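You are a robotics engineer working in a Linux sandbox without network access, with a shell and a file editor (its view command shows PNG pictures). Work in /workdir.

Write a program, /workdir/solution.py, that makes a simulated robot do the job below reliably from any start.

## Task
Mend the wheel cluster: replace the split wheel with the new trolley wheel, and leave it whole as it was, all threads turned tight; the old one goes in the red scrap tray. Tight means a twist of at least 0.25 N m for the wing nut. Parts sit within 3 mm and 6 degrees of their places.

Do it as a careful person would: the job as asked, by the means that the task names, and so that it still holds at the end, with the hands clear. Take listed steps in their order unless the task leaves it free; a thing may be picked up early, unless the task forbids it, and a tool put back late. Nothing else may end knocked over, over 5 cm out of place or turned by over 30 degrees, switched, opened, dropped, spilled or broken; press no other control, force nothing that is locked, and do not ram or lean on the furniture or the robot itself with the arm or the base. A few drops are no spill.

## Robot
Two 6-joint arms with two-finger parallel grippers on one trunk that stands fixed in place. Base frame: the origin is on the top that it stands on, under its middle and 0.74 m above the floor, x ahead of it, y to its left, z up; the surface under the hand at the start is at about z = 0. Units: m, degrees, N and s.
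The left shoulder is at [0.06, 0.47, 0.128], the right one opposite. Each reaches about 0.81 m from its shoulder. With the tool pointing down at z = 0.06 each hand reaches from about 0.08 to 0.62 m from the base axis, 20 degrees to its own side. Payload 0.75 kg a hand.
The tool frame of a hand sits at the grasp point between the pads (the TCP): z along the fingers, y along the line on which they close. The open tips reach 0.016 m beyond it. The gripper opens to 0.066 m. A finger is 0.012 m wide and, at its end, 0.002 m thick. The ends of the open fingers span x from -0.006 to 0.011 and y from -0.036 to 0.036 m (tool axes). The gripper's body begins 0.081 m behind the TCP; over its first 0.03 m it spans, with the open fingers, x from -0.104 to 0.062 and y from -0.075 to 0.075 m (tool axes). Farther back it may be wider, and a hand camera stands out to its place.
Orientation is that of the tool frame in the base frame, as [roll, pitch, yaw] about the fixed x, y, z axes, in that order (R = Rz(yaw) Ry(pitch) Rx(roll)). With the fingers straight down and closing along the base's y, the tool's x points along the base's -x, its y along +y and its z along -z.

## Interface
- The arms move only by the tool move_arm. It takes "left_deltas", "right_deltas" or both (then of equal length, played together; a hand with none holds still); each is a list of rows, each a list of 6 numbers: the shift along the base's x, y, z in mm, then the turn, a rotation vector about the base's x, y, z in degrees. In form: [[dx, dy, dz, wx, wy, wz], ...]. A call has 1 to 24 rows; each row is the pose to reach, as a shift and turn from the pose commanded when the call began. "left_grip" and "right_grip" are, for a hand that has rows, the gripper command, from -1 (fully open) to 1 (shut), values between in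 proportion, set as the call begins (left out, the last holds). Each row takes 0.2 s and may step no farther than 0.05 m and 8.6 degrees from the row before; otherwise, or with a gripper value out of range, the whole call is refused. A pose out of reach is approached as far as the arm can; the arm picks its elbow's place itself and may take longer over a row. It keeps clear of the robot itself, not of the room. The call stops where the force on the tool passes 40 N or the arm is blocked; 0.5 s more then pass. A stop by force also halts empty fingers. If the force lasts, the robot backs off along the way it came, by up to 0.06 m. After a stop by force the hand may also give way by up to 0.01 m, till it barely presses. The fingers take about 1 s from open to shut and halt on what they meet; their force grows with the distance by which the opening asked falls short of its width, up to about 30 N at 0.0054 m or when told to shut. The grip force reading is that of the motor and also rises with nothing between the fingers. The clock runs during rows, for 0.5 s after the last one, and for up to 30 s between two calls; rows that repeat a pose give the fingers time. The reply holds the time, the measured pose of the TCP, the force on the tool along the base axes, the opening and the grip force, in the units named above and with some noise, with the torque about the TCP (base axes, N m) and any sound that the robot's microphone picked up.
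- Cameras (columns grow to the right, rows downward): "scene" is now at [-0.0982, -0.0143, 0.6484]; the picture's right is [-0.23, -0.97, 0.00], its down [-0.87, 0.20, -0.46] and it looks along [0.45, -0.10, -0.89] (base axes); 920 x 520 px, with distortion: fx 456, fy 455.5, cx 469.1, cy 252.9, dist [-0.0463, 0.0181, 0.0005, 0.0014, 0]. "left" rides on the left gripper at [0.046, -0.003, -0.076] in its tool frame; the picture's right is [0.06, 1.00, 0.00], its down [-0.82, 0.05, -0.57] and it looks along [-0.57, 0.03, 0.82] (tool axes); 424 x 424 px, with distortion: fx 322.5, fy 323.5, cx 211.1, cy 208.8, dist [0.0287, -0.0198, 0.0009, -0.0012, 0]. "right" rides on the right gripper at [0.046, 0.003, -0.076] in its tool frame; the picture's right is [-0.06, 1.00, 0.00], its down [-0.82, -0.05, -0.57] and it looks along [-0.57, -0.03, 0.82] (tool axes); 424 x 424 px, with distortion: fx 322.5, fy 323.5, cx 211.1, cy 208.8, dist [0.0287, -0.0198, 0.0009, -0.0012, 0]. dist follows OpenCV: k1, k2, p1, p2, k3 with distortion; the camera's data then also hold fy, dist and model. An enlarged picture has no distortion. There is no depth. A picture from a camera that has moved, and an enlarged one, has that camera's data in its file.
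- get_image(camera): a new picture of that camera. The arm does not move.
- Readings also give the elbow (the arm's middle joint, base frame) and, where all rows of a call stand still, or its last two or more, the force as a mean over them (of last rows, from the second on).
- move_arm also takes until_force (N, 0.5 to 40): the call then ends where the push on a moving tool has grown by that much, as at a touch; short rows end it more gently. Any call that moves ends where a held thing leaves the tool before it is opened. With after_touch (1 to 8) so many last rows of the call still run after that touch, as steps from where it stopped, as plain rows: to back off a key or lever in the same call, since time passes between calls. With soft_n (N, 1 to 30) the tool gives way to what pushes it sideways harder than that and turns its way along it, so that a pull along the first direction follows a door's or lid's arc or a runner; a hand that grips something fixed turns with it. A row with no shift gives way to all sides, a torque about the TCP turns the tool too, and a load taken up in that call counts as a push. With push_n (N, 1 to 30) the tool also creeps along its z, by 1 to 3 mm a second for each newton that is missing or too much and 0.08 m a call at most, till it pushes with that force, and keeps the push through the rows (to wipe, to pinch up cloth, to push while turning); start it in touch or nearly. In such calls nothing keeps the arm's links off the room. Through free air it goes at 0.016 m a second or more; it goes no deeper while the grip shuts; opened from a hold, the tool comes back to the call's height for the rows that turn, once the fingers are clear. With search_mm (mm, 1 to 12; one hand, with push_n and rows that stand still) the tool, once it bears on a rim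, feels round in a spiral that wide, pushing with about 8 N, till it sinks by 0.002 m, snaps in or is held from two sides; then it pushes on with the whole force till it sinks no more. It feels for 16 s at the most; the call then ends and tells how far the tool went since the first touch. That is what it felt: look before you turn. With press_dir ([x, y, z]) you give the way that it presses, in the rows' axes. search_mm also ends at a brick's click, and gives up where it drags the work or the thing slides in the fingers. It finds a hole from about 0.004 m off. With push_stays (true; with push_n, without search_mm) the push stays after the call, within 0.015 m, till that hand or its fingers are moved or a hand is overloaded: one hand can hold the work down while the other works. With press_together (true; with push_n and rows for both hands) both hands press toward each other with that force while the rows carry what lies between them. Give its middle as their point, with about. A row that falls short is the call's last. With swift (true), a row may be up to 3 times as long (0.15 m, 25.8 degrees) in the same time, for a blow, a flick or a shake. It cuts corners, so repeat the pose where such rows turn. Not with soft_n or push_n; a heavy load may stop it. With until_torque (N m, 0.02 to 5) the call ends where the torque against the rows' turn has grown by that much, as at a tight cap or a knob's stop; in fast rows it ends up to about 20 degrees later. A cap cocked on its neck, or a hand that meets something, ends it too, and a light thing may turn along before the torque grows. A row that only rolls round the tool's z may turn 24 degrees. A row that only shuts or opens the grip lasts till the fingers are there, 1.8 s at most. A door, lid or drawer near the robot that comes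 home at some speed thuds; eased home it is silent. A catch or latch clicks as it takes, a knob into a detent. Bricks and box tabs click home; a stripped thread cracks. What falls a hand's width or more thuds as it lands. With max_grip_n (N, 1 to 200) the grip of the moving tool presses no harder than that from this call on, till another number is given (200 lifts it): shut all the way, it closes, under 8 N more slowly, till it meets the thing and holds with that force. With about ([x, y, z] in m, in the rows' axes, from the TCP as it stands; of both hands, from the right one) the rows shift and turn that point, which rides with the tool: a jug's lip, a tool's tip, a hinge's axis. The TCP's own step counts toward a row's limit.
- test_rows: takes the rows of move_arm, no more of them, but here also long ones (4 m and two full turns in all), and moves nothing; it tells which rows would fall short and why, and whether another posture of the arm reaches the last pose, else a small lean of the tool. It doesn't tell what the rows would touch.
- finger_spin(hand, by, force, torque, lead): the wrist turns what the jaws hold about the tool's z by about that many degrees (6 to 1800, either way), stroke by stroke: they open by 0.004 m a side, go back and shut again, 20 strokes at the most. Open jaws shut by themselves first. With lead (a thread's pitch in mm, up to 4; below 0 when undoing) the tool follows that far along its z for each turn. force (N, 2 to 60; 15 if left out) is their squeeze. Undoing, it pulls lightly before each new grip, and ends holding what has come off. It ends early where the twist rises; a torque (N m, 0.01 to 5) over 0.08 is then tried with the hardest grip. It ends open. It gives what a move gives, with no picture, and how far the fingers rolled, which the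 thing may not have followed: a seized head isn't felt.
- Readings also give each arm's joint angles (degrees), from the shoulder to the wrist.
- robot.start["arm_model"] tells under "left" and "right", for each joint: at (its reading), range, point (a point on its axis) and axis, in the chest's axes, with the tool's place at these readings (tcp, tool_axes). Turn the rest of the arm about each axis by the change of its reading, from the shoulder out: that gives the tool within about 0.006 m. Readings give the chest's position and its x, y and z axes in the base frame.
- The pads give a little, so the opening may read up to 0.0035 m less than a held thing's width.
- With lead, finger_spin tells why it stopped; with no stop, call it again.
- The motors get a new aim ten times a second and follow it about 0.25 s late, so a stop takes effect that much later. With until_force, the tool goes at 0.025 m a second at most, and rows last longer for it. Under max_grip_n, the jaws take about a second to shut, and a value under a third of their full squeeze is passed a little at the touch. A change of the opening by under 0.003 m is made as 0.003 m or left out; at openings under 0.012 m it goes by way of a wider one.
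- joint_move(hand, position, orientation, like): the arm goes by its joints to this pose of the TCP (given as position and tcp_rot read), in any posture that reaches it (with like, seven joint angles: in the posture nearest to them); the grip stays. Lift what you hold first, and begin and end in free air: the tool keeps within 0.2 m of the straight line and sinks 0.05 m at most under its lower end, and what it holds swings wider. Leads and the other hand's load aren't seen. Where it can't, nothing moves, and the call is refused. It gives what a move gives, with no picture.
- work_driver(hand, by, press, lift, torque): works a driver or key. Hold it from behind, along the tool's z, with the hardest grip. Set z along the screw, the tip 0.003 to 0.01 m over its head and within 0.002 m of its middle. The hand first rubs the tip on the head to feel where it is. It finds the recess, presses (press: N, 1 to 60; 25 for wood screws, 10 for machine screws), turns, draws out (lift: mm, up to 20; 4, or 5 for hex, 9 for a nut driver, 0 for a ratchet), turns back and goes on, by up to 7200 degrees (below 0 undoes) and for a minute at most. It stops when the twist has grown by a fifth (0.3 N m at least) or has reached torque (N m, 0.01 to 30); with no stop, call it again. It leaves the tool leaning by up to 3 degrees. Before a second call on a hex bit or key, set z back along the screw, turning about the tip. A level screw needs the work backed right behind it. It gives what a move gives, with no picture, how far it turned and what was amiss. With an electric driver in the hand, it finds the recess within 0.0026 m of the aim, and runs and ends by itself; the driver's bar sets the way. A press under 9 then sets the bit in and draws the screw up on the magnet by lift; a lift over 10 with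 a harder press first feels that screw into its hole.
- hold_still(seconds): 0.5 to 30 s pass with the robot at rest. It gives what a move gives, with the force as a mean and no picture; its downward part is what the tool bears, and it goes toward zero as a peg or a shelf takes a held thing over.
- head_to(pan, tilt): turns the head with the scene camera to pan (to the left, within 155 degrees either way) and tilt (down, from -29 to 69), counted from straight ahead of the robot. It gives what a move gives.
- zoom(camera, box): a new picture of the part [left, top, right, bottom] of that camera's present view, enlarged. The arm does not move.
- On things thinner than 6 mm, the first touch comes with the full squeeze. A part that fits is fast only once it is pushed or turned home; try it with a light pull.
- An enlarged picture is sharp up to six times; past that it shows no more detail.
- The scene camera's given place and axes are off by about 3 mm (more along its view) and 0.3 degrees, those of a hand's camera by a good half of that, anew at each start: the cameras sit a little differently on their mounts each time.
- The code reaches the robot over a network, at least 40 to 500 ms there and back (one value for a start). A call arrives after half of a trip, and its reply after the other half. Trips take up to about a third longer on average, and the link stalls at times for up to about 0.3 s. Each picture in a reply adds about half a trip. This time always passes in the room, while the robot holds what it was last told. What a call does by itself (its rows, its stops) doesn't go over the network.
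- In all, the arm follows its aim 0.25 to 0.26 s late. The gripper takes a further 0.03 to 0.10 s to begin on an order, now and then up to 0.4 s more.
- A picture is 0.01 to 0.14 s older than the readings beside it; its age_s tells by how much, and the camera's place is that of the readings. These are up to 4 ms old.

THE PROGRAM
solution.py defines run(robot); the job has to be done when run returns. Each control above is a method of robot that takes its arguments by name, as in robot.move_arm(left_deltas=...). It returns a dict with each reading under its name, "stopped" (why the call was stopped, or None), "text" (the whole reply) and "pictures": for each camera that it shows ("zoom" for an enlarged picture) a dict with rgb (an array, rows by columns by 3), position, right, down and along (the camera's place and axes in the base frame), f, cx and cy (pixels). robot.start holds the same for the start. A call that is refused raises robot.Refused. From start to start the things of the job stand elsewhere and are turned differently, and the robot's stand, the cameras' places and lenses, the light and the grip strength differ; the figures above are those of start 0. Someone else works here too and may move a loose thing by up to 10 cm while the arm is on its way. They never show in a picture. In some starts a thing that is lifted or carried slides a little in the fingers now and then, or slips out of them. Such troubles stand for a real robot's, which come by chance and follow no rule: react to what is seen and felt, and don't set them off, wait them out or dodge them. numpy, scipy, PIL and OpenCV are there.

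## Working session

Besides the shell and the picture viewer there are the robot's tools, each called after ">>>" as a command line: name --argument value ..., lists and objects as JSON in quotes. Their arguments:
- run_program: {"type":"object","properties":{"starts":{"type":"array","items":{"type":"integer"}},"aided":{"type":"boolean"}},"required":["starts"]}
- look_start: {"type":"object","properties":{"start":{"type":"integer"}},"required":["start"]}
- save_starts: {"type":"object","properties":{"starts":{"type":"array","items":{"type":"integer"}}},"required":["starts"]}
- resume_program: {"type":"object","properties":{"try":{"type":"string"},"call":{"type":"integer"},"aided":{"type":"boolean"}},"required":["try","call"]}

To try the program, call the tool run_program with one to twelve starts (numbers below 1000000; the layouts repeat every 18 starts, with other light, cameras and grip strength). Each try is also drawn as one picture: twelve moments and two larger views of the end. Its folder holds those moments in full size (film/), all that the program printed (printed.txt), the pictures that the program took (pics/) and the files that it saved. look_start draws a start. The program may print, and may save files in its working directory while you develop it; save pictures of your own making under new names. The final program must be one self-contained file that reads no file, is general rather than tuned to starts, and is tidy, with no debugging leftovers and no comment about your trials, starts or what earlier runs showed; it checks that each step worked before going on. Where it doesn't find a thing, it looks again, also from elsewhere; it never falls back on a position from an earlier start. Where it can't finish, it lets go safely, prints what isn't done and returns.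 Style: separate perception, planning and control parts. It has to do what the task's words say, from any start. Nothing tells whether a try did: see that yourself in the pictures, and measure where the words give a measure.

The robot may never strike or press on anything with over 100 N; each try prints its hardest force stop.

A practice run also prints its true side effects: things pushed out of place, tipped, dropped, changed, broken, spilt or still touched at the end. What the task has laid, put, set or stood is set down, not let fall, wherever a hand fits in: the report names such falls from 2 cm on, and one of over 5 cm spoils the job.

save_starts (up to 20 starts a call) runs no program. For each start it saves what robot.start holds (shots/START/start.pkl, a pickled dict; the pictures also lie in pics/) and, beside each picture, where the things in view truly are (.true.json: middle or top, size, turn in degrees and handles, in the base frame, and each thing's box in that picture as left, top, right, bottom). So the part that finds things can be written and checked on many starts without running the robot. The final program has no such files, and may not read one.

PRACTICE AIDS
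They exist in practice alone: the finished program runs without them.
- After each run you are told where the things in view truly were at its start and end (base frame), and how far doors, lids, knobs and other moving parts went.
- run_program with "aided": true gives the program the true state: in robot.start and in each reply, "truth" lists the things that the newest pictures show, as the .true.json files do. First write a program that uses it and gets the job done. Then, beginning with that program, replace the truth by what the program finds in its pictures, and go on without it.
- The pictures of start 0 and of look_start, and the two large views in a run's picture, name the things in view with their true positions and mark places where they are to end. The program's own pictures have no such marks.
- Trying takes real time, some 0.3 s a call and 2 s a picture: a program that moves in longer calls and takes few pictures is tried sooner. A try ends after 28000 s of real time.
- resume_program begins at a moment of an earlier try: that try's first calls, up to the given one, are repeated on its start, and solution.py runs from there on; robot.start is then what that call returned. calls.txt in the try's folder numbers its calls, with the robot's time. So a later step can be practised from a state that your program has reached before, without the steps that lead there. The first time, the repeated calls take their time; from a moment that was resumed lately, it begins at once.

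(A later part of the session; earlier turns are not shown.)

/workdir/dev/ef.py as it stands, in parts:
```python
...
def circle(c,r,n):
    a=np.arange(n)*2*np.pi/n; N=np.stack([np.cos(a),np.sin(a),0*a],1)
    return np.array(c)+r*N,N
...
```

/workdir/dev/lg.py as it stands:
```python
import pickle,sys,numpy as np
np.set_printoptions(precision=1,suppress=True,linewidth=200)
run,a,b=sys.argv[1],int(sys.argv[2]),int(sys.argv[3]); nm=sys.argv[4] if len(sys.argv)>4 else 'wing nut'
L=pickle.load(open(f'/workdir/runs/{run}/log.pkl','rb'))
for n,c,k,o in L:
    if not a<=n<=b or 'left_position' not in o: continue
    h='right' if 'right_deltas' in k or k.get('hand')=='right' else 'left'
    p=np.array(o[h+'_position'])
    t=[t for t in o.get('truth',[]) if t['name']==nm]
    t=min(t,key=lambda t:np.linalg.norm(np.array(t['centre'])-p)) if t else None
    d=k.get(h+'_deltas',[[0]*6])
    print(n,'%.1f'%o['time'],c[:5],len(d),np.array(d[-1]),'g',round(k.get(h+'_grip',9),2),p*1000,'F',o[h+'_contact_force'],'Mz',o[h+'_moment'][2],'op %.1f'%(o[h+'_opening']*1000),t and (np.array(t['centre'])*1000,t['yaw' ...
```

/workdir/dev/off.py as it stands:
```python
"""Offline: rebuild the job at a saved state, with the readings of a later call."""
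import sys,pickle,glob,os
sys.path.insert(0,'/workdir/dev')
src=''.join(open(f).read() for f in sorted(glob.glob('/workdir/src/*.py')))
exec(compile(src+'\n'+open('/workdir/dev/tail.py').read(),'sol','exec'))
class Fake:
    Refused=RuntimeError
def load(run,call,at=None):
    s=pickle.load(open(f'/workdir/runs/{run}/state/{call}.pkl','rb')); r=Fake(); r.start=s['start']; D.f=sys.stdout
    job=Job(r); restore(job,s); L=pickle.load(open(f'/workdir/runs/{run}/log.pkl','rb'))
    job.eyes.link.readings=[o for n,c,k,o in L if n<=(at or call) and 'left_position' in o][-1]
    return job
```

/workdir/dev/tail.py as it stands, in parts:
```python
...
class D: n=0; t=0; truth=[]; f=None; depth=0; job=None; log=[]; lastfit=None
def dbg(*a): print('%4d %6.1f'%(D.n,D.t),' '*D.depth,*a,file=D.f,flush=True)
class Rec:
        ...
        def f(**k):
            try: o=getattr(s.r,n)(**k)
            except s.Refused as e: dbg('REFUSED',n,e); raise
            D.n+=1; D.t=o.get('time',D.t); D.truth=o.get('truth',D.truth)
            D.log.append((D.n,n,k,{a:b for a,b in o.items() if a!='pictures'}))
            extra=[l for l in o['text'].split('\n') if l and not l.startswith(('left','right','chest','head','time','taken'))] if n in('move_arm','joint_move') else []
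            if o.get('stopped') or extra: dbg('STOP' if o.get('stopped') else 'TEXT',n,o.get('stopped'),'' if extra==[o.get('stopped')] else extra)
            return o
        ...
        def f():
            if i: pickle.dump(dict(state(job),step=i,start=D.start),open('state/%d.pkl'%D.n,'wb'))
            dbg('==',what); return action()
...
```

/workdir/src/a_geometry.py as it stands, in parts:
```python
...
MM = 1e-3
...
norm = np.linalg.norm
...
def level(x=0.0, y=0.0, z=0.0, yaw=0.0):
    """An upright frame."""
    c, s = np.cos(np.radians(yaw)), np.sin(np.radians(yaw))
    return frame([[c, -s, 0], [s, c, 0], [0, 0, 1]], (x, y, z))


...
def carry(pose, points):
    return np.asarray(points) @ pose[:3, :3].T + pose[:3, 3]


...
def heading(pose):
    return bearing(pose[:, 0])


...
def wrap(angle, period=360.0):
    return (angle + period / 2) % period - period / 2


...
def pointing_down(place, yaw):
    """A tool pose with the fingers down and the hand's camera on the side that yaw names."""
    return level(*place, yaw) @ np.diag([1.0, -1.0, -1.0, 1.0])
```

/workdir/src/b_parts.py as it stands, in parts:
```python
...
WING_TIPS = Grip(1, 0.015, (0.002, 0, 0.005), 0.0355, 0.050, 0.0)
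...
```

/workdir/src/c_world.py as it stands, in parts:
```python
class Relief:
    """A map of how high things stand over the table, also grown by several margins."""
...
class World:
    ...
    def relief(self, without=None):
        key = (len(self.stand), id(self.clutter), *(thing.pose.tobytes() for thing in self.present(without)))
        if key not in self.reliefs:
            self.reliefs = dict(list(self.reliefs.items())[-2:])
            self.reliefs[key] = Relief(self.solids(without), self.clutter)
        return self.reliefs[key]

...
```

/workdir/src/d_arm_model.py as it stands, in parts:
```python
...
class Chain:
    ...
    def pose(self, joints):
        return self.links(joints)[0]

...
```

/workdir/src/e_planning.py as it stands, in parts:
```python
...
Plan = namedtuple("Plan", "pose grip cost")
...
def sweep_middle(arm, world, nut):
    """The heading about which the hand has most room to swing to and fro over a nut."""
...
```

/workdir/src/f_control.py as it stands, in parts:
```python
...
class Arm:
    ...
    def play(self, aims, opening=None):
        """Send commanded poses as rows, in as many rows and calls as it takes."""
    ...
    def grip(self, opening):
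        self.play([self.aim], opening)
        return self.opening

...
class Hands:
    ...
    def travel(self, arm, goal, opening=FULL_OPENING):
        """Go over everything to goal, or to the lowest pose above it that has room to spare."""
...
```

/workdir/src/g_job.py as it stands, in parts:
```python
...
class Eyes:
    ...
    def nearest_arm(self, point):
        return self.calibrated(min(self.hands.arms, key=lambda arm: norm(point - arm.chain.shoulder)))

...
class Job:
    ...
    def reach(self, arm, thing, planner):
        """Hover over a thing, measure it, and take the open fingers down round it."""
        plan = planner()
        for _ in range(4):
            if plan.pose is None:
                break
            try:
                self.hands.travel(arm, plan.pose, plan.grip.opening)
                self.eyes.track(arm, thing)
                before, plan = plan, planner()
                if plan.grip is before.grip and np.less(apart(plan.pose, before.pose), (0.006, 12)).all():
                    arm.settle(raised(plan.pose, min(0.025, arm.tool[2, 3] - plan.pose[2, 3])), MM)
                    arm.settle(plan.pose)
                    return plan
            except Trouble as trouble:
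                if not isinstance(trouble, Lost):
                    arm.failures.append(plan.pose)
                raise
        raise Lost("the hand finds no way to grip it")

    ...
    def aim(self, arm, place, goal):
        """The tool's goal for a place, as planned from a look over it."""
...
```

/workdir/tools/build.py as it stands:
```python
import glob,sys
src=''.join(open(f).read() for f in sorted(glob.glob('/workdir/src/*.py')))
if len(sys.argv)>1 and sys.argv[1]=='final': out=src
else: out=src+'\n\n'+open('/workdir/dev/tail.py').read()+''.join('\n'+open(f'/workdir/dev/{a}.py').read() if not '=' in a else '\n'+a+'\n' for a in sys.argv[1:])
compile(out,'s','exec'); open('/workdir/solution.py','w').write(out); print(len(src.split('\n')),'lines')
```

```bash
cd /workdir; python3 dev/lg.py 017_start15 492 497 | cut -c1-200; echo ...; python3 dev/lg.py 017_start15 503 521 | cut -c1-200; echo; python3 dev/lg.py 017_start11 422 430 | cut -c1-220; echo;  python3 dev/lg.py 017_start0 286 314 "split wheel" | cut -c1-200; python3 - <<'E'
import pickle
for r in('014_start2','017_start0','017_start15','017_start11','017_start4'):
    L=pickle.load(open(f'/workdir/runs/{r}/log.pkl','rb'))
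    print(r,[ (o[h+'_gripper_force'],round(o[h+'_opening']*1000,1)) for n,c,k,o in L for h in('left','right') if k.get(h+'_grip')==1][:4])
E
```

```text
492 1113.4 move_ 1 [ 0.  0.  0. -0. -0.  0.] g 1.0 [216.2 -62.9  88.6] F [-0.9, 0.4, 0.0] Mz 0.02 op 36.3 (array([220., -65.,  75.]), -105.0, 0) 
493 1114.7 move_ 9 [   0.     0.    -0.6   -3.5   12.  -180.3] g 9 [215.9 -63.1  88.5] F [0.8, 3.1, -0.6] Mz -0.21 op 35.4 (array([220., -65.,  75.]), -120.0, 0) stopped in row 3 (right hand): the tor
494 1115.7 move_ 1 [ 0.   0.  -0.  -0.1  0.3 -5. ] g 9 [215.4 -63.   88.6] F [0.6, -0.3, 0.6] Mz 0.19 op 35.4 (array([220., -65.,  75.]), -121.0, 0) 
495 1116.8 move_ 1 [ 0.   0.  -0.  -0.1  0.2 -2.6] g 9 [214.9 -62.3  88.7] F [0.0, 0.5, -0.4] Mz 0.18 op 34.8 (array([220., -65.,  75.]), -121.0, 0) 
496 1117.8 move_ 1 [ 0.   0.  -0.  -0.1  0.2 -2.9] g 9 [214.4 -61.8  88.6] F [1.8, 6.1, 1.4] Mz 0.16 op 34.5 (array([220., -65.,  75.]), -121.0, 0) 
497 1118.9 move_ 1 [ 0.   0.  -0.  -0.1  0.2 -2.9] g 9 [214.  -60.9  88.5] F [0.8, 3.6, -0.3] Mz 0.11 op 34.1 (array([220., -65.,  75.]), -121.0, 0) 
...
503 1124.8 move_ 1 [ 0.   0.  -0.  -0.   0.1 -1.8] g 9 [214.7 -59.9  88.6] F [0.6, 4.7, -0.4] Mz 0.46 op 32.5 (array([220., -65.,  75.]), -130.0, 0) 
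504 1125.8 move_ 1 [ 0.   0.  -0.  -0.   0.1 -1.7] g 9 [216.9 -55.9  88.7] F [4.9, 15.5, -5.2] Mz 0.09 op 22.4 (array([220., -65.,  75.]), -122.0, 0) 
505 1127.6 move_ 1 [ 0.  0.  0. -0. -0. -0.] g -0.52 [217.  -55.9  88.8] F [-0.8, -0.3, -0.7] Mz -0.02 op 50.2 (array([220., -65.,  75.]), -122.0, 0) 
506 1129.1 move_ 3 [ 0.  0. 30.  0. -0. -0.] g 9 [214.3 -64.3 105.5] F [-0.1, -0.9, -6.1] Mz 0.0 op 50.2 (array([220., -65.,  75.]), -122.0, 0) 
507 1130.0 joint 1 [0 0 0 0 0 0] g 9 [214.6 -64.3 106. ] F [0.2, 0.8, -0.6] Mz -0.03 op 50.2 (array([220., -65.,  75.]), -122.0, 0) 
508 1132.3 move_ 7 [ 1.6  0.6 12.1  1.3 -0.7  0. ] g -0.52 [217.8 -63.9 116.7] F [0.1, -1.8, -2.6] Mz -0.01 op 50.2 (array([220., -65.,  75.]), -122.0, 0) 
510 1136.2 move_ 11 [-0.1 -0.3 -0.1  0.7 -2.5 37.1] g -0.52 [216.9 -63.8 118.4] F [1.2, 0.8, -0.5] Mz -0.02 op 50.2 (array([220., -65.,  75.]), -122.0, 0) 
512 1138.7 move_ 5 [ 0.2  0.5 -5.6 -0.2  0.2 -0.2] g 9 [216.6 -63.2 112.2] F [0.0, 1.6, -0.6] Mz -0.01 op 50.2 (array([220., -65.,  75.]), -122.0, 0) 
513 1141.1 move_ 8 [  0.3   1.1 -25.1   0.   -0.    0. ] g 9 [217.1 -62.5  86.1] F [-0.9, -2.9, -1.6] Mz -0.01 op 50.2 (array([220., -65.,  75.]), -122.0, 0) 
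514 1142.7 move_ 4 [-0.3 -0.2  0.4  0.1  0.   0. ] g 9 [216.9 -62.9  87.6] F [0.2, 3.0, -0.2] Mz 0.01 op 50.2 (array([220., -65.,  75.]), -122.0, 0) 
515 1144.3 move_ 4 [-0.1  0.  -0.3 -0.1  0.1 -0. ] g 9 [215.8 -64.   87.8] F [-2.1, -4.6, -2.3] Mz -0.02 op 50.2 (array([220., -65.,  75.]), -122.0, 0) 
516 1145.9 move_ 4 [ 0.3  0.6 -0.4  0.  -0.1 -0.1] g 9 [216.  -63.6  88.3] F [-2.8, -7.0, -2.4] Mz -0.02 op 50.2 (array([220., -65.,  75.]), -122.0, 0) 
517 1147.5 move_ 4 [ 0.2  0.5 -0.7  0.  -0.1 -0.1] g 9 [217.5 -62.1  86.9] F [-0.3, -1.7, -1.7] Mz 0.04 op 50.2 (array([220., -65.,  75.]), -122.0, 0) 
518 1149.0 move_ 4 [-0.6 -0.3 -0.  -0.1  0.1  0. ] g 9 [217.  -61.9  87. ] F [1.3, 4.3, 0.6] Mz 0.02 op 50.2 (array([220., -65.,  75.]), -122.0, 0) 
519 1150.5 move_ 1 [ 0.  0.  0.  0. -0. -0.] g 1.0 [216.4 -63.   86.9] F [0.0, -0.9, -0.5] Mz 0.02 op 36.3 (array([220., -65.,  75.]), -122.0, 0) 
520 1151.6 move_ 8 [   0.     0.    -0.6   -2.9   10.1 -163.3] g 9 [215.9 -62.9  86.8] F [1.3, 3.0, -0.5] Mz -0.05 op 35.0 (array([220., -65.,  75.]), -115.0, 0) stopped in row 2 (right hand): the tor
521 1152.6 move_ 1 [ 0.   0.  -0.  -0.1  0.3 -5. ] g 9 [215.9 -62.9  86.8] F [1.6, 3.1, 0.8] Mz 0.21 op 35.0 (array([220., -65.,  75.]), -118.0, 0) 

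422 921.7 move_ 4 [-0.3  0.7 -1.3  0.1  0.  -0. ] g 9 [230.4  12.8  96.3] F [1.5, -2.5, 0.3] Mz -0.02 op 34.4 (array([230.,  15.,  90.]), -89.0, 1) 
423 923.2 move_ 4 [-0.  -0.2  0.6 -0.   0.   0.1] g 9 [230.2  13.   96.5] F [-1.2, 3.9, -3.1] Mz 0.0 op 34.4 (array([230.,  15.,  90.]), -89.0, 1) 
424 924.7 move_ 4 [ 0.1 -0.3  0.3 -0.1 -0.  -0.1] g 9 [230.4  12.2  97.4] F [-1.0, 2.1, -0.9] Mz -0.01 op 34.4 (array([231.,  15.,  91.]), -89.0, 1) 
425 926.3 move_ 6 [ -0.2   0.6 -12.1   0.6   0.2   0.1] g 9 [229.9  12.5  89.1] F [-1.3, 5.1, -0.4] Mz 0.01 op 34.4 (array([230.,  15.,  83.]), -89.0, 0) stopped in row 5 (left hand): the force on the tool passed its lim
427 928.6 move_ 3 [ 0.  0. 30.  0.  0.  0.] g 9 [229.9  13.1 106.3] F [0.0, 0.2, -5.0] Mz 0.01 op 34.4 (array([230.,  15., 100.]), -89.0, 1) 
428 929.7 joint 1 [0 0 0 0 0 0] g 9 [229.8  12.1 106.4] F [3.5, -9.5, 2.1] Mz 0.03 op 34.4 (array([230.,  15., 100.]), -89.0, 1) 
429 931.6 move_ 6 [ 0.1 -0.3  2.  -1.6 -1.5 -0.1] g 9 [229.2  12.5 106.7] F [1.0, -3.5, -1.1] Mz 0.01 op 34.4 (array([229.,  15., 100.]), -89.0, 1) 

286 648.8 move_ 4 [ 0.3  0.1 -0.1 -0.  -0.1 -0.1] g 9 [171.3  70.8  56.6] F [1.2, 2.4, 1.3] Mz 0.01 op 66.0 (array([180.,  65.,  47.]), -90.0, 0) 
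287 650.2 move_ 4 [-0.3 -0.4 -0.5 -0.1  0.1  0.1] g 9 [171.3  71.2  56.2] F [-0.3, -2.1, -1.4] Mz 0.0 op 66.0 (array([180.,  65.,  47.]), -90.0, 0) 
288 651.8 move_ 1 [0. 0. 0. 0. 0. 0.] g 1.0 [171.1  70.9  56.2] F [-0.3, -0.4, 0.1] Mz 0.0 op 59.0 (array([180.,  65.,  47.]), -90.0, 0) 
289 653.9 move_ 7 [-0.2 -0.4 10.3 -0.  -0.   0.1] g 9 [170.9  69.9  59.2] F [1.7, 6.1, -2.5] Mz -0.01 op 59.0 (array([180.,  64.,  50.]), -90.0, 0) 
290 655.5 move_ 5 [  0.1   0.3 -10.    0.   -0.   -0. ] g 9 [171.1  70.1  56.3] F [0.4, 5.6, 2.4] Mz -0.01 op 59.0 (array([180.,  64.,  47.]), -90.0, 0) 
291 656.5 move_ 1 [0. 0. 0. 0. 0. 0.] g -1.0 [171.1  71.3  56.2] F [1.9, 9.5, 1.0] Mz -0.02 op 66.0 (array([180.,  64.,  47.]), -90.0, 0) 
292 659.6 move_ 10 [-0.3 -1.2 51.  -0.   0.   0. ] g -1.0 [170.5  69.6 102.9] F [-1.2, -8.9, -3.9] Mz 0.03 op 66.0 (array([180.,  64.,  47.]), -90.0, 0) 
293 664.4 move_ 8 [ 0.2  0.3  2.2  0.3  0.  -0. ] g -1.0 [170.7  70.5 107.3] F [1.6, 6.2, 1.1] Mz 0.02 op 66.0 (array([180.,  64.,  47.]), -90.0, 0) 
295 667.5 move_ 8 [ -0.    0.1 -26.6   0.3  -0.1  -0.1] g 9 [170.6  70.   79.4] F [1.0, 2.0, -0.9] Mz -0.02 op 66.0 (array([180.,  64.,  47.]), -90.0, 0) 
296 669.6 move_ 7 [  0.2   0.8 -25.   -0.    0.   -0.1] g 9 [170.7  70.5  55.7] F [1.8, 13.0, 0.8] Mz -0.03 op 66.0 (array([180.,  64.,  47.]), -90.0, 0) 
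297 671.1 move_ 4 [-0.1 -0.3  0.  -0.1  0.   0. ] g 9 [170.6  70.3  55.7] F [1.9, 11.7, 0.6] Mz -0.01 op 66.0 (array([180.,  64.,  47.]), -90.0, 0) 
298 672.7 move_ 1 [0. 0. 0. 0. 0. 0.] g 1.0 [170.6  70.2  55.6] F [3.2, 13.1, 3.0] Mz 0.01 op 59.0 (array([180.,  65.,  47.]), -90.0, 0) 
299 674.9 move_ 7 [-0.4 -0.2  9.8  0.  -0.   0.2] g 9 [170.4  69.8  61. ] F [2.3, 9.9, -2.4] Mz 0.04 op 59.0 (array([180.,  64.,  52.]), -90.0, 0) 
300 677.0 move_ 7 [-0.  -0.2  5.4 -0.   0.   0. ] g 9 [170.   69.8  65.6] F [-0.2, -0.3, -7.0] Mz 0.03 op 59.0 (array([180.,  64.,  57.]), -90.0, 0) 
301 679.1 move_ 7 [  0.1   0.6 -15.4   0.   -0.   -0. ] g 9 [170.3  70.   55.4] F [1.8, 5.1, 1.3] Mz 0.0 op 59.0 (array([180.,  64.,  47.]), -90.0, 0) 
302 680.1 move_ 1 [0. 0. 0. 0. 0. 0.] g -1.0 [170.2  70.   55.4] F [1.2, 6.3, 0.6] Mz 0.04 op 66.0 (array([180.,  64.,  47.]), -90.0, 0) 
303 682.9 move_ 10 [-0.8 -2.3 51.5 -0.2  0.   0.1] g -1.0 [170.3  69.8 105.6] F [2.2, 12.5, 2.2] Mz 0.02 op 66.0 (array([180.,  64.,  47.]), -90.0, 0) 
304 687.2 move_ 8 [ 0.7 -0.2  0.8  0.2  0.  -0. ] g -1.0 [170.4  69.2 104.7] F [3.7, 16.3, 3.7] Mz -0.02 op 66.0 (array([180.,  64.,  47.]), -90.0, 0) 
306 690.1 move_ 7 [  0.6   1.4 -25.2   0.1   0.1  -0.1] g 9 [170.4  69.9  81.6] F [2.6, 10.1, 1.1] Mz -0.03 op 66.0 (array([180.,  64.,  47.]), -90.0, 0) 
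307 692.4 move_ 8 [  0.5   1.  -25.4   0.1  -0.1  -0.1] g 9 [171.6  70.   57.4] F [-0.1, 1.3, -0.5] Mz 0.03 op 66.0 (array([180.,  64.,  47.]), -90.0, 0) 
308 693.9 move_ 4 [ 0.  -0.1 -0.8 -0.  -0.   0. ] g 9 [171.2  70.1  56.5] F [2.2, 9.7, 1.1] Mz 0.01 op 66.0 (array([180.,  64.,  47.]), -90.0, 0) 
309 695.4 move_ 4 [ 0.  -0.1 -0.4 -0.   0.  -0.1] g 9 [170.8  69.   54.4] F [-0.6, -0.8, -2.2] Mz -0.01 op 66.0 (array([180.,  64.,  47.]), -90.0, 0) 
310 696.9 move_ 4 [-0.  -0.  -0.3 -0.   0.   0. ] g 9 [170.8  68.7  55.6] F [-0.6, 0.8, -0.6] Mz 0.01 op 66.0 (array([180.,  64.,  47.]), -90.0, 0) 
311 698.4 move_ 4 [ 0.1  0.6  0.1  0.1 -0.  -0.1] g 9 [170.9  69.2  55.7] F [-1.2, -4.8, -1.9] Mz 0.01 op 66.0 (array([180.,  64.,  47.]), -90.0, 0) 
312 699.9 move_ 4 [ 0.1  0.4  0.   0.1 -0.  -0.1] g 9 [171.3  71.1  56.7] F [-0.6, -3.7, -2.7] Mz -0.02 op 66.0 (array([180.,  64.,  47.]), -90.0, 0) 
313 701.4 move_ 1 [0. 0. 0. 0. 0. 0.] g 1.0 [171.2  70.4  57. ] F [1.3, 4.0, 0.2] Mz -0.01 op 59.0 (array([179.,  65.,  47.]), -90.0, 0) 
314 703.5 move_ 7 [-0.1 -0.5 10.8 -0.1  0.  -0. ] g 9 [171.4  69.9  65.2] F [0.0, 0.6, -2.0] Mz 0.03 op 59.0 (array([180.,  64.,  56.]), -90.0, 0) 
014_start2 [(32.6, 35.9), (33.0, 36.2), (32.7, 36.2), (33.0, 36.2)]
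017_start0 [(30.0, 35.9), (29.7, 36.0), (29.8, 36.2), (29.9, 36.2)]
017_start15 [(32.8, 35.0), (32.7, 35.2), (33.1, 35.2), (32.9, 35.2)]
017_start11 [(33.1, 35.3), (32.9, 35.1), (32.9, 34.9), (33.2, 35.7)]
017_start4 [(30.0, 36.0), (29.9, 36.4), (30.3, 36.4), (30.5, 36.4)]
```

```bash
cd /workdir; cat > dev/tight.py <<'E'
def HOOK(job,st):
    def tyaw(nut): return min([t for t in D.truth if t['name']=='wing nut'],key=lambda t:norm(carry(D.fix,t['centre'])-nut.middle))['yaw']
    def spin(arm,dx,a): arm.play([arm.aim@level(dx)@level(yaw=-a)@level(-dx)])
    def go():
        nut=job.nuts[0]; arm=job.eyes.nearest_arm(nut.middle); mid=sweep_middle(arm,job.world,nut)
        def plan(dx,dz,turn=0,op=.05):
            yaw=mid+wrap(heading(nut.pose)+turn-mid,180)
            return Plan(pointing_down(nut.pose[:3,3]+[0,0,.02+dz],yaw)@level(-dx),WING_TIPS._replace(opening=op),0)
        def loosen(a):
            job.reach(arm,nut,partial(plan,.004,-.001)); arm.grip(0); y=tyaw(nut)
            for i in range(int(a/5)): spin(arm,.004,5)
            nut.pose=nut.pose@level(yaw=a); dbg('LOOSE',y,tyaw(nut),arm.opening); arm.grip(.05); job.hands.travel(arm,arm.tool,.05)
        loosen(25)
        for dx,dz in((0,0),(2,0),(4,0),(6,0),(4,-2.5),(4,3),(-2,0)):
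            job.reach(arm,nut,partial(plan,dx*MM,dz*MM)); o0=arm.grip(0); rec=[]; y0=tyaw(nut)
            for i in range(30):
                spin(arm,dx*MM,-3); rec.append('%d/%.2f/%.1f'%(tyaw(nut),arm.twist,arm.opening*1000))
                if arm.twist>.72 or arm.opening<o0-.0022: break
            dbg('TRIAL',dx,dz,'%.1f'%(o0*1000),' '.join(rec[-13:]))
            arm.grip(.05); job.hands.travel(arm,arm.tool,.05); y1=tyaw(nut); loosen(max(5,wrap(y0-y1)))
        for op in(.022,.028):
            job.reach(arm,nut,partial(plan,.0045,-.001,90,op)); rec=[]; y0=tyaw(nut)
            for i in range(9): spin(arm,.0045,-5)
            for i in range(40):
                spin(arm,.0045,-3); rec.append('%d/%.2f/%.1f'%(tyaw(nut),arm.twist,arm.opening*1000))
                if arm.twist>.72: break
            dbg('SPAN',op,len(rec),' '.join(rec[-18:]))
            for i in range(5): spin(arm,.0045,5)
            job.hands.travel(arm,arm.tool,op); y1=tyaw(nut); loosen(max(5,wrap(y0-y1)))
        return True
    return [st[0],('x',None,go)]
E
python3 tools/build.py tight; cat > dev/t14.py <<'E'
exec(open('/workdir/dev/off.py').read())
c=max(int(f.split('/')[-1][:-4]) for f in glob.glob('/workdir/runs/017_start4/state/*'))
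job=load('017_start4',c); relief=job.world.relief(job.plate)
a=cv2.cvtColor(np.clip(relief.heights*3000,0,255).astype(np.uint8),cv2.COLOR_GRAY2BGR)
for arm in job.hands.arms:
    for r in(.25,.53): cv2.circle(a,tuple(((arm.chain.shoulder[:2]-Relief.CORNER)/Relief.CELL).astype(int)[::-1].tolist()),int(r/Relief.CELL),(0,200,0))
cv2.circle(a,(600,400),38,(255,100,0),-1)
b=cv2.imread(sorted(glob.glob('/workdir/runs/017_start4/film/*'))[-1])
cv2.imwrite('view/relief.png',np.hstack([a[::-1,::-1],cv2.resize(b,(704,440))]))
E
python3 dev/t14.py
```

```text
1775 lines
```

>>> run_program --starts '[0,15]' --aided true

```text
start 0: the program ran to its end; ended at 56 s after 30 calls; force stops 0; side effects: none; picture: runs/018_start0/film.png
truly, at the start (base frame, m): trolley wheel middle [0.27, 0.013, 0.047], turned -90.0 degrees; trolley wheel middle [0.27, 0.117, 0.047], turned -90.0 degrees; trolley wheel middle [0.184, -0.106, 0.014], turned 33.0 degrees; star plate middle [0.225, 0.065, 0.073], turned -90.0 degrees; wing nut middle [0.27, 0.013, 0.075], turned -90.0 degrees; wing nut middle [0.27, 0.117, 0.075], turned -90.0 degrees; wing nut middle [0.18, 0.065, 0.075], turned -90.0 degrees; split wheel middle [0.18, 0.065, 0.047], turned -90.0 degrees; red scrap tray top [0.181, -0.294, 0.004], turned -98.0 degrees; wheel cluster leaflet middle [0.459, -0.04, 0.133], turned -99.0 degrees; scrap tray middle [0.181, -0.294, 0.015], turned -98.0 degrees
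truly, at the end (base frame, m): trolley wheel middle [0.27, 0.013, 0.047], turned -90.0 degrees; trolley wheel middle [0.27, 0.117, 0.047], turned -90.0 degrees; trolley wheel middle [0.184, -0.106, 0.014], turned 33.0 degrees; star plate middle [0.225, 0.065, 0.073], turned -90.0 degrees; wing nut middle [0.27, 0.013, 0.075], turned -90.0 degrees; wing nut middle [0.27, 0.117, 0.075], turned -90.0 degrees; wing nut middle [0.18, 0.065, 0.075], turned -90.0 degrees; split wheel middle [0.18, 0.065, 0.047], turned -90.0 degrees; red scrap tray top [0.181, -0.294, 0.004], turned -98.0 degrees; scrap tray middle [0.181, -0.294, 0.015], turned -98.0 degrees
Done: find the parts.
Stopped: the hand finds no way to grip it. Not done: x.

start 15: the program ran to its end; ended at 65 s after 31 calls; force stops 0; side effects: none; picture: runs/018_start15/film.png
truly, at the start (base frame, m): trolley wheel middle [0.13, -0.013, 0.047], turned 90.0 degrees; trolley wheel middle [0.13, -0.117, 0.047], turned 90.0 degrees; trolley wheel middle [0.336, 0.055, 0.014], turned -160.0 degrees; star plate middle [0.175, -0.065, 0.073], turned 90.0 degrees; wing nut middle [0.13, -0.013, 0.075], turned 90.0 degrees; wing nut middle [0.13, -0.117, 0.075], turned 90.0 degrees; wing nut middle [0.22, -0.065, 0.075], turned 90.0 degrees; split wheel middle [0.22, -0.065, 0.047], turned 90.0 degrees; red scrap tray top [0.184, 0.208, 0.004], turned 28.0 degrees; scrap tray middle [0.184, 0.208, 0.015], turned 28.0 degrees
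truly, at the end (base frame, m): trolley wheel middle [0.13, -0.013, 0.047], turned 90.0 degrees; trolley wheel middle [0.13, -0.117, 0.047], turned 90.0 degrees; trolley wheel middle [0.336, 0.055, 0.014], turned -160.0 degrees; star plate middle [0.175, -0.065, 0.073], turned 90.0 degrees; wing nut middle [0.13, -0.013, 0.075], turned 90.0 degrees; wing nut middle [0.13, -0.117, 0.075], turned 90.0 degrees; wing nut middle [0.22, -0.065, 0.075], turned 90.0 degrees; split wheel middle [0.22, -0.065, 0.047], turned 90.0 degrees; red scrap tray top [0.184, 0.208, 0.004], turned 28.0 degrees; scrap tray middle [0.184, 0.208, 0.015], turned 28.0 degrees
Done: find the parts.
Stopped: the hand finds no way to grip it. Not done: x.
```

View /workdir/view/relief.png

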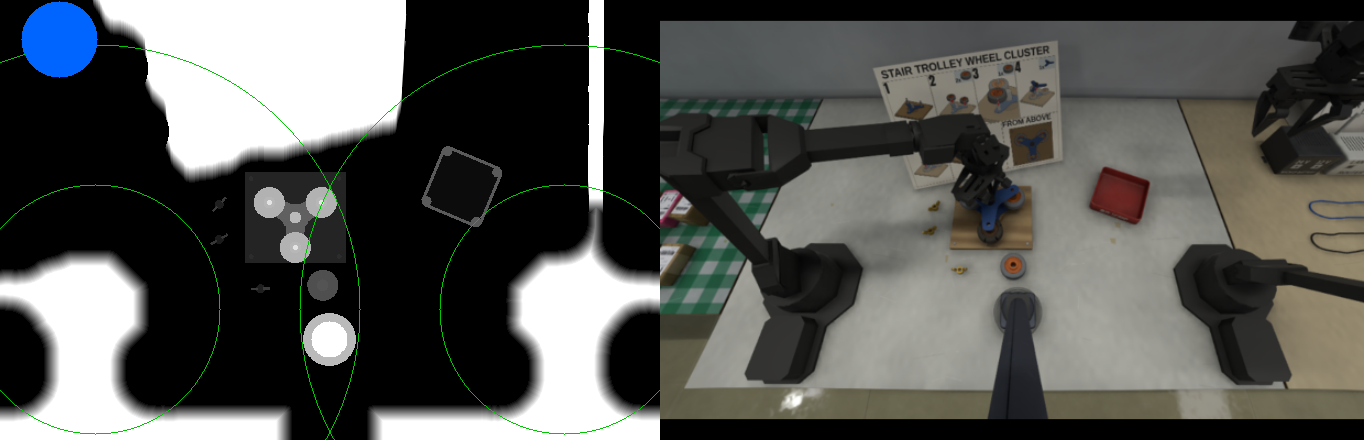

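```bash
cd /workdir; grep -h -E "TRIAL|SPAN|!!|STOP|Error" runs/018_start*/dbg.txt | cut -c13-300
```

```text
(no output)
```

```bash
cd /workdir; sed -i 's/plan.grip is before.grip/plan.grip == before.grip/' src/g_job.py; python3 tools/build.py tight
```

```text
1775 lines
```

>>> run_program --starts '[0,15]' --aided true

```text
start 0: the program ran to its end; ended at 536 s after 398 calls; force stops 0; side effects: none; picture: runs/019_start0/film.png
truly, at the start (base frame, m): trolley wheel middle [0.27, 0.013, 0.047], turned -90.0 degrees; trolley wheel middle [0.27, 0.117, 0.047], turned -90.0 degrees; trolley wheel middle [0.184, -0.106, 0.014], turned 33.0 degrees; star plate middle [0.225, 0.065, 0.073], turned -90.0 degrees; wing nut middle [0.27, 0.013, 0.075], turned -90.0 degrees; wing nut middle [0.27, 0.117, 0.075], turned -90.0 degrees; wing nut middle [0.18, 0.065, 0.075], turned -90.0 degrees; split wheel middle [0.18, 0.065, 0.047], turned -90.0 degrees; red scrap tray top [0.181, -0.294, 0.004], turned -98.0 degrees; wheel cluster leaflet middle [0.459, -0.04, 0.133], turned -99.0 degrees; scrap tray middle [0.181, -0.294, 0.015], turned -98.0 degrees
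truly, at the end (base frame, m): trolley wheel middle [0.27, 0.013, 0.047], turned -90.0 degrees; trolley wheel middle [0.27, 0.117, 0.047], turned -90.0 degrees; trolley wheel middle [0.184, -0.106, 0.014], turned 33.0 degrees; star plate middle [0.225, 0.065, 0.073], turned -90.0 degrees; wing nut middle [0.27, 0.013, 0.075], turned -90.0 degrees; wing nut middle [0.27, 0.117, 0.075], turned -90.0 degrees; wing nut middle [0.18, 0.065, 0.075], turned -121.0 degrees; split wheel middle [0.18, 0.065, 0.047], turned -90.0 degrees; red scrap tray top [0.181, -0.294, 0.004], turned -98.0 degrees; scrap tray middle [0.181, -0.294, 0.015], turned -98.0 degrees
Done: find the parts.
Stopped: stopped in row 1 (left hand): the held thing left the tool; the commanded pose is now the measured one. Not done: x.

start 15: the program ran to its end; ended at 612 s after 398 calls; force stops 0; side effects: none; picture: runs/019_start15/film.png
truly, at the start (base frame, m): trolley wheel middle [0.13, -0.013, 0.047], turned 90.0 degrees; trolley wheel middle [0.13, -0.117, 0.047], turned 90.0 degrees; trolley wheel middle [0.336, 0.055, 0.014], turned -160.0 degrees; star plate middle [0.175, -0.065, 0.073], turned 90.0 degrees; wing nut middle [0.13, -0.013, 0.075], turned 90.0 degrees; wing nut middle [0.13, -0.117, 0.075], turned 90.0 degrees; wing nut middle [0.22, -0.065, 0.075], turned 90.0 degrees; split wheel middle [0.22, -0.065, 0.047], turned 90.0 degrees; red scrap tray top [0.184, 0.208, 0.004], turned 28.0 degrees; scrap tray middle [0.184, 0.208, 0.015], turned 28.0 degrees
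truly, at the end (base frame, m): trolley wheel middle [0.13, -0.013, 0.047], turned 90.0 degrees; trolley wheel middle [0.13, -0.117, 0.047], turned 90.0 degrees; trolley wheel middle [0.336, 0.055, 0.014], turned -160.0 degrees; star plate middle [0.175, -0.065, 0.073], turned 90.0 degrees; wing nut middle [0.13, -0.013, 0.075], turned 90.0 degrees; wing nut middle [0.13, -0.117, 0.075], turned 90.0 degrees; wing nut middle [0.22, -0.065, 0.075], turned 57.0 degrees; split wheel middle [0.22, -0.065, 0.047], turned 90.0 degrees; red scrap tray top [0.184, 0.208, 0.004], turned 28.0 degrees; scrap tray middle [0.184, 0.208, 0.015], turned 28.0 degrees
Done: find the parts.
Stopped: stopped in row 1 (right hand): the held thing left the tool; the commanded pose is now the measured one. Not done: x.
```

```bash
cd /workdir; grep -h -E "TRIAL|SPAN|!!|STOP|Error" runs/019_start*/dbg.txt | cut -c13-330
```

```text
 TRIAL 0 0 35.8 -88/0.14/35.0 -91/0.23/35.0 -94/0.23/35.0 -97/0.28/35.0 -99/0.33/35.0 -102/0.38/35.0 -105/0.47/35.0 -107/0.45/35.0 -110/0.56/35.0 -113/0.58/35.0 -115/0.65/35.0 -117/0.69/34.9 -120/0.77/34.9
 TRIAL 2 0 35.0 -89/0.19/34.9 -92/0.21/34.9 -95/0.23/34.9 -98/0.32/34.9 -101/0.34/34.9 -103/0.38/34.9 -106/0.41/34.9 -108/0.50/34.9 -111/0.57/34.8 -113/0.58/34.8 -116/0.62/34.7 -118/0.60/34.7 -120/0.80/34.7
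 TRIAL 4 0 35.2 -87/0.19/35.0 -90/0.18/35.0 -92/0.21/34.9 -95/0.26/34.9 -98/0.30/34.9 -101/0.33/34.9 -103/0.45/34.9 -106/0.43/34.8 -108/0.51/34.8 -110/0.62/34.8 -113/0.61/34.7 -115/0.67/34.7 -117/0.76/34.6
 TRIAL 6 0 36.0 -102/0.38/35.9 -104/0.42/35.9 -105/0.25/35.5 -107/0.45/35.0 -109/0.52/35.0 -112/0.56/35.0 -113/0.60/34.9 -115/0.60/34.8 -117/0.64/34.7 -117/0.62/34.6 -117/0.58/34.3 -118/0.53/33.8 -118/0.44/33.4
 TRIAL 4 -2.5 34.7 -90/0.13/34.7 -93/0.25/34.7 -96/0.27/34.7 -99/0.28/34.7 -101/0.36/34.7 -104/0.45/34.7 -106/0.47/34.6 -109/0.46/34.6 -112/0.58/34.6 -114/0.65/34.6 -117/0.72/34.6 -119/0.70/34.7 -120/0.76/34.6
 TRIAL 4 3 36.4 -94/0.21/36.4 -96/0.27/36.4 -99/0.32/36.4 -102/0.37/36.4 -104/0.35/36.4 -105/0.43/36.4 -107/0.45/36.2 -107/0.41/36.2 -107/0.30/36.1 -107/0.26/35.8 -107/0.16/35.5 -107/0.08/35.0 -107/0.13/34.0
 TRIAL -2 0 36.0 -95/0.26/36.0 -98/0.28/36.0 -101/0.31/36.0 -103/0.40/36.0 -104/0.36/35.8 -105/0.26/35.0 -107/0.43/34.9 -110/0.54/34.9 -113/0.60/34.9 -115/0.64/34.9 -117/0.71/34.9 -120/0.69/34.8 -120/0.76/34.7
 SPAN 0.022 10 -101/0.04/21.8 -101/0.30/22.6 -103/0.38/22.7 -106/0.43/22.9 -108/0.52/23.2 -111/0.60/23.2 -113/0.62/23.3 -116/0.63/23.4 -119/0.67/23.8 -121/0.76/23.8
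 STOP move_arm stopped in row 1 (left hand): the held thing left the tool; the commanded pose is now the measured one 
 TRIAL 0 0 35.1 92/0.16/35.0 89/0.17/35.0 86/0.21/34.8 83/0.22/34.8 80/0.31/34.8 78/0.33/34.8 75/0.41/34.8 72/0.47/34.8 70/0.50/34.8 67/0.56/34.8 64/0.67/34.8 62/0.71/34.8 59/0.82/34.8
 TRIAL 2 0 35.0 90/0.21/34.8 87/0.21/34.8 84/0.25/34.8 81/0.26/34.8 79/0.42/34.8 76/0.40/34.8 73/0.52/34.8 71/0.58/34.8 68/0.59/34.8 66/0.61/34.7 63/0.67/34.7 62/0.70/34.6 60/0.77/34.5
 TRIAL 4 0 35.7 91/0.17/35.0 88/0.24/35.0 85/0.26/35.0 82/0.29/34.8 80/0.34/34.8 77/0.41/34.8 74/0.48/34.8 72/0.49/34.8 69/0.57/34.8 67/0.63/34.7 65/0.65/34.7 63/0.67/34.5 61/0.74/34.5
 TRIAL 6 0 34.8 91/0.15/34.8 88/0.18/34.8 85/0.26/34.8 82/0.29/34.7 80/0.36/34.7 77/0.46/34.7 74/0.47/34.7 72/0.56/34.7 69/0.64/34.6 67/0.62/34.6 65/0.71/34.5 64/0.65/34.5 61/0.77/34.5
 TRIAL 4 -2.5 34.2 91/0.14/34.2 89/0.16/34.2 86/0.21/34.2 83/0.25/34.2 80/0.31/34.2 78/0.39/34.2 75/0.41/34.2 72/0.54/34.2 70/0.63/34.2 67/0.61/34.1 64/0.66/34.1 63/0.71/34.1 61/0.80/34.1
 TRIAL 4 3 36.3 85/0.24/36.3 82/0.24/36.3 79/0.32/36.3 77/0.39/36.3 75/0.40/36.3 74/0.38/36.3 73/0.48/36.3 73/0.31/36.1 72/0.32/35.9 72/0.19/35.6 72/0.07/35.2 73/0.11/33.9
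 TRIAL -2 0 34.7 80/0.29/34.7 77/0.38/34.7 74/0.41/34.7 72/0.55/34.7 69/0.52/34.7 67/0.62/34.7 64/0.70/34.7 62/0.77/34.7
 SPAN 0.022 12 77/0.06/21.8 77/0.25/22.4 75/0.42/22.5 72/0.43/22.6 71/0.54/23.1 68/0.58/23.3 65/0.63/23.5 63/0.43/24.7 63/0.43/25.4 62/0.72/25.6 60/0.72/25.7 57/0.79/25.7
 STOP move_arm stopped in row 1 (right hand): the held thing left the tool; the commanded pose is now the measured one 
```

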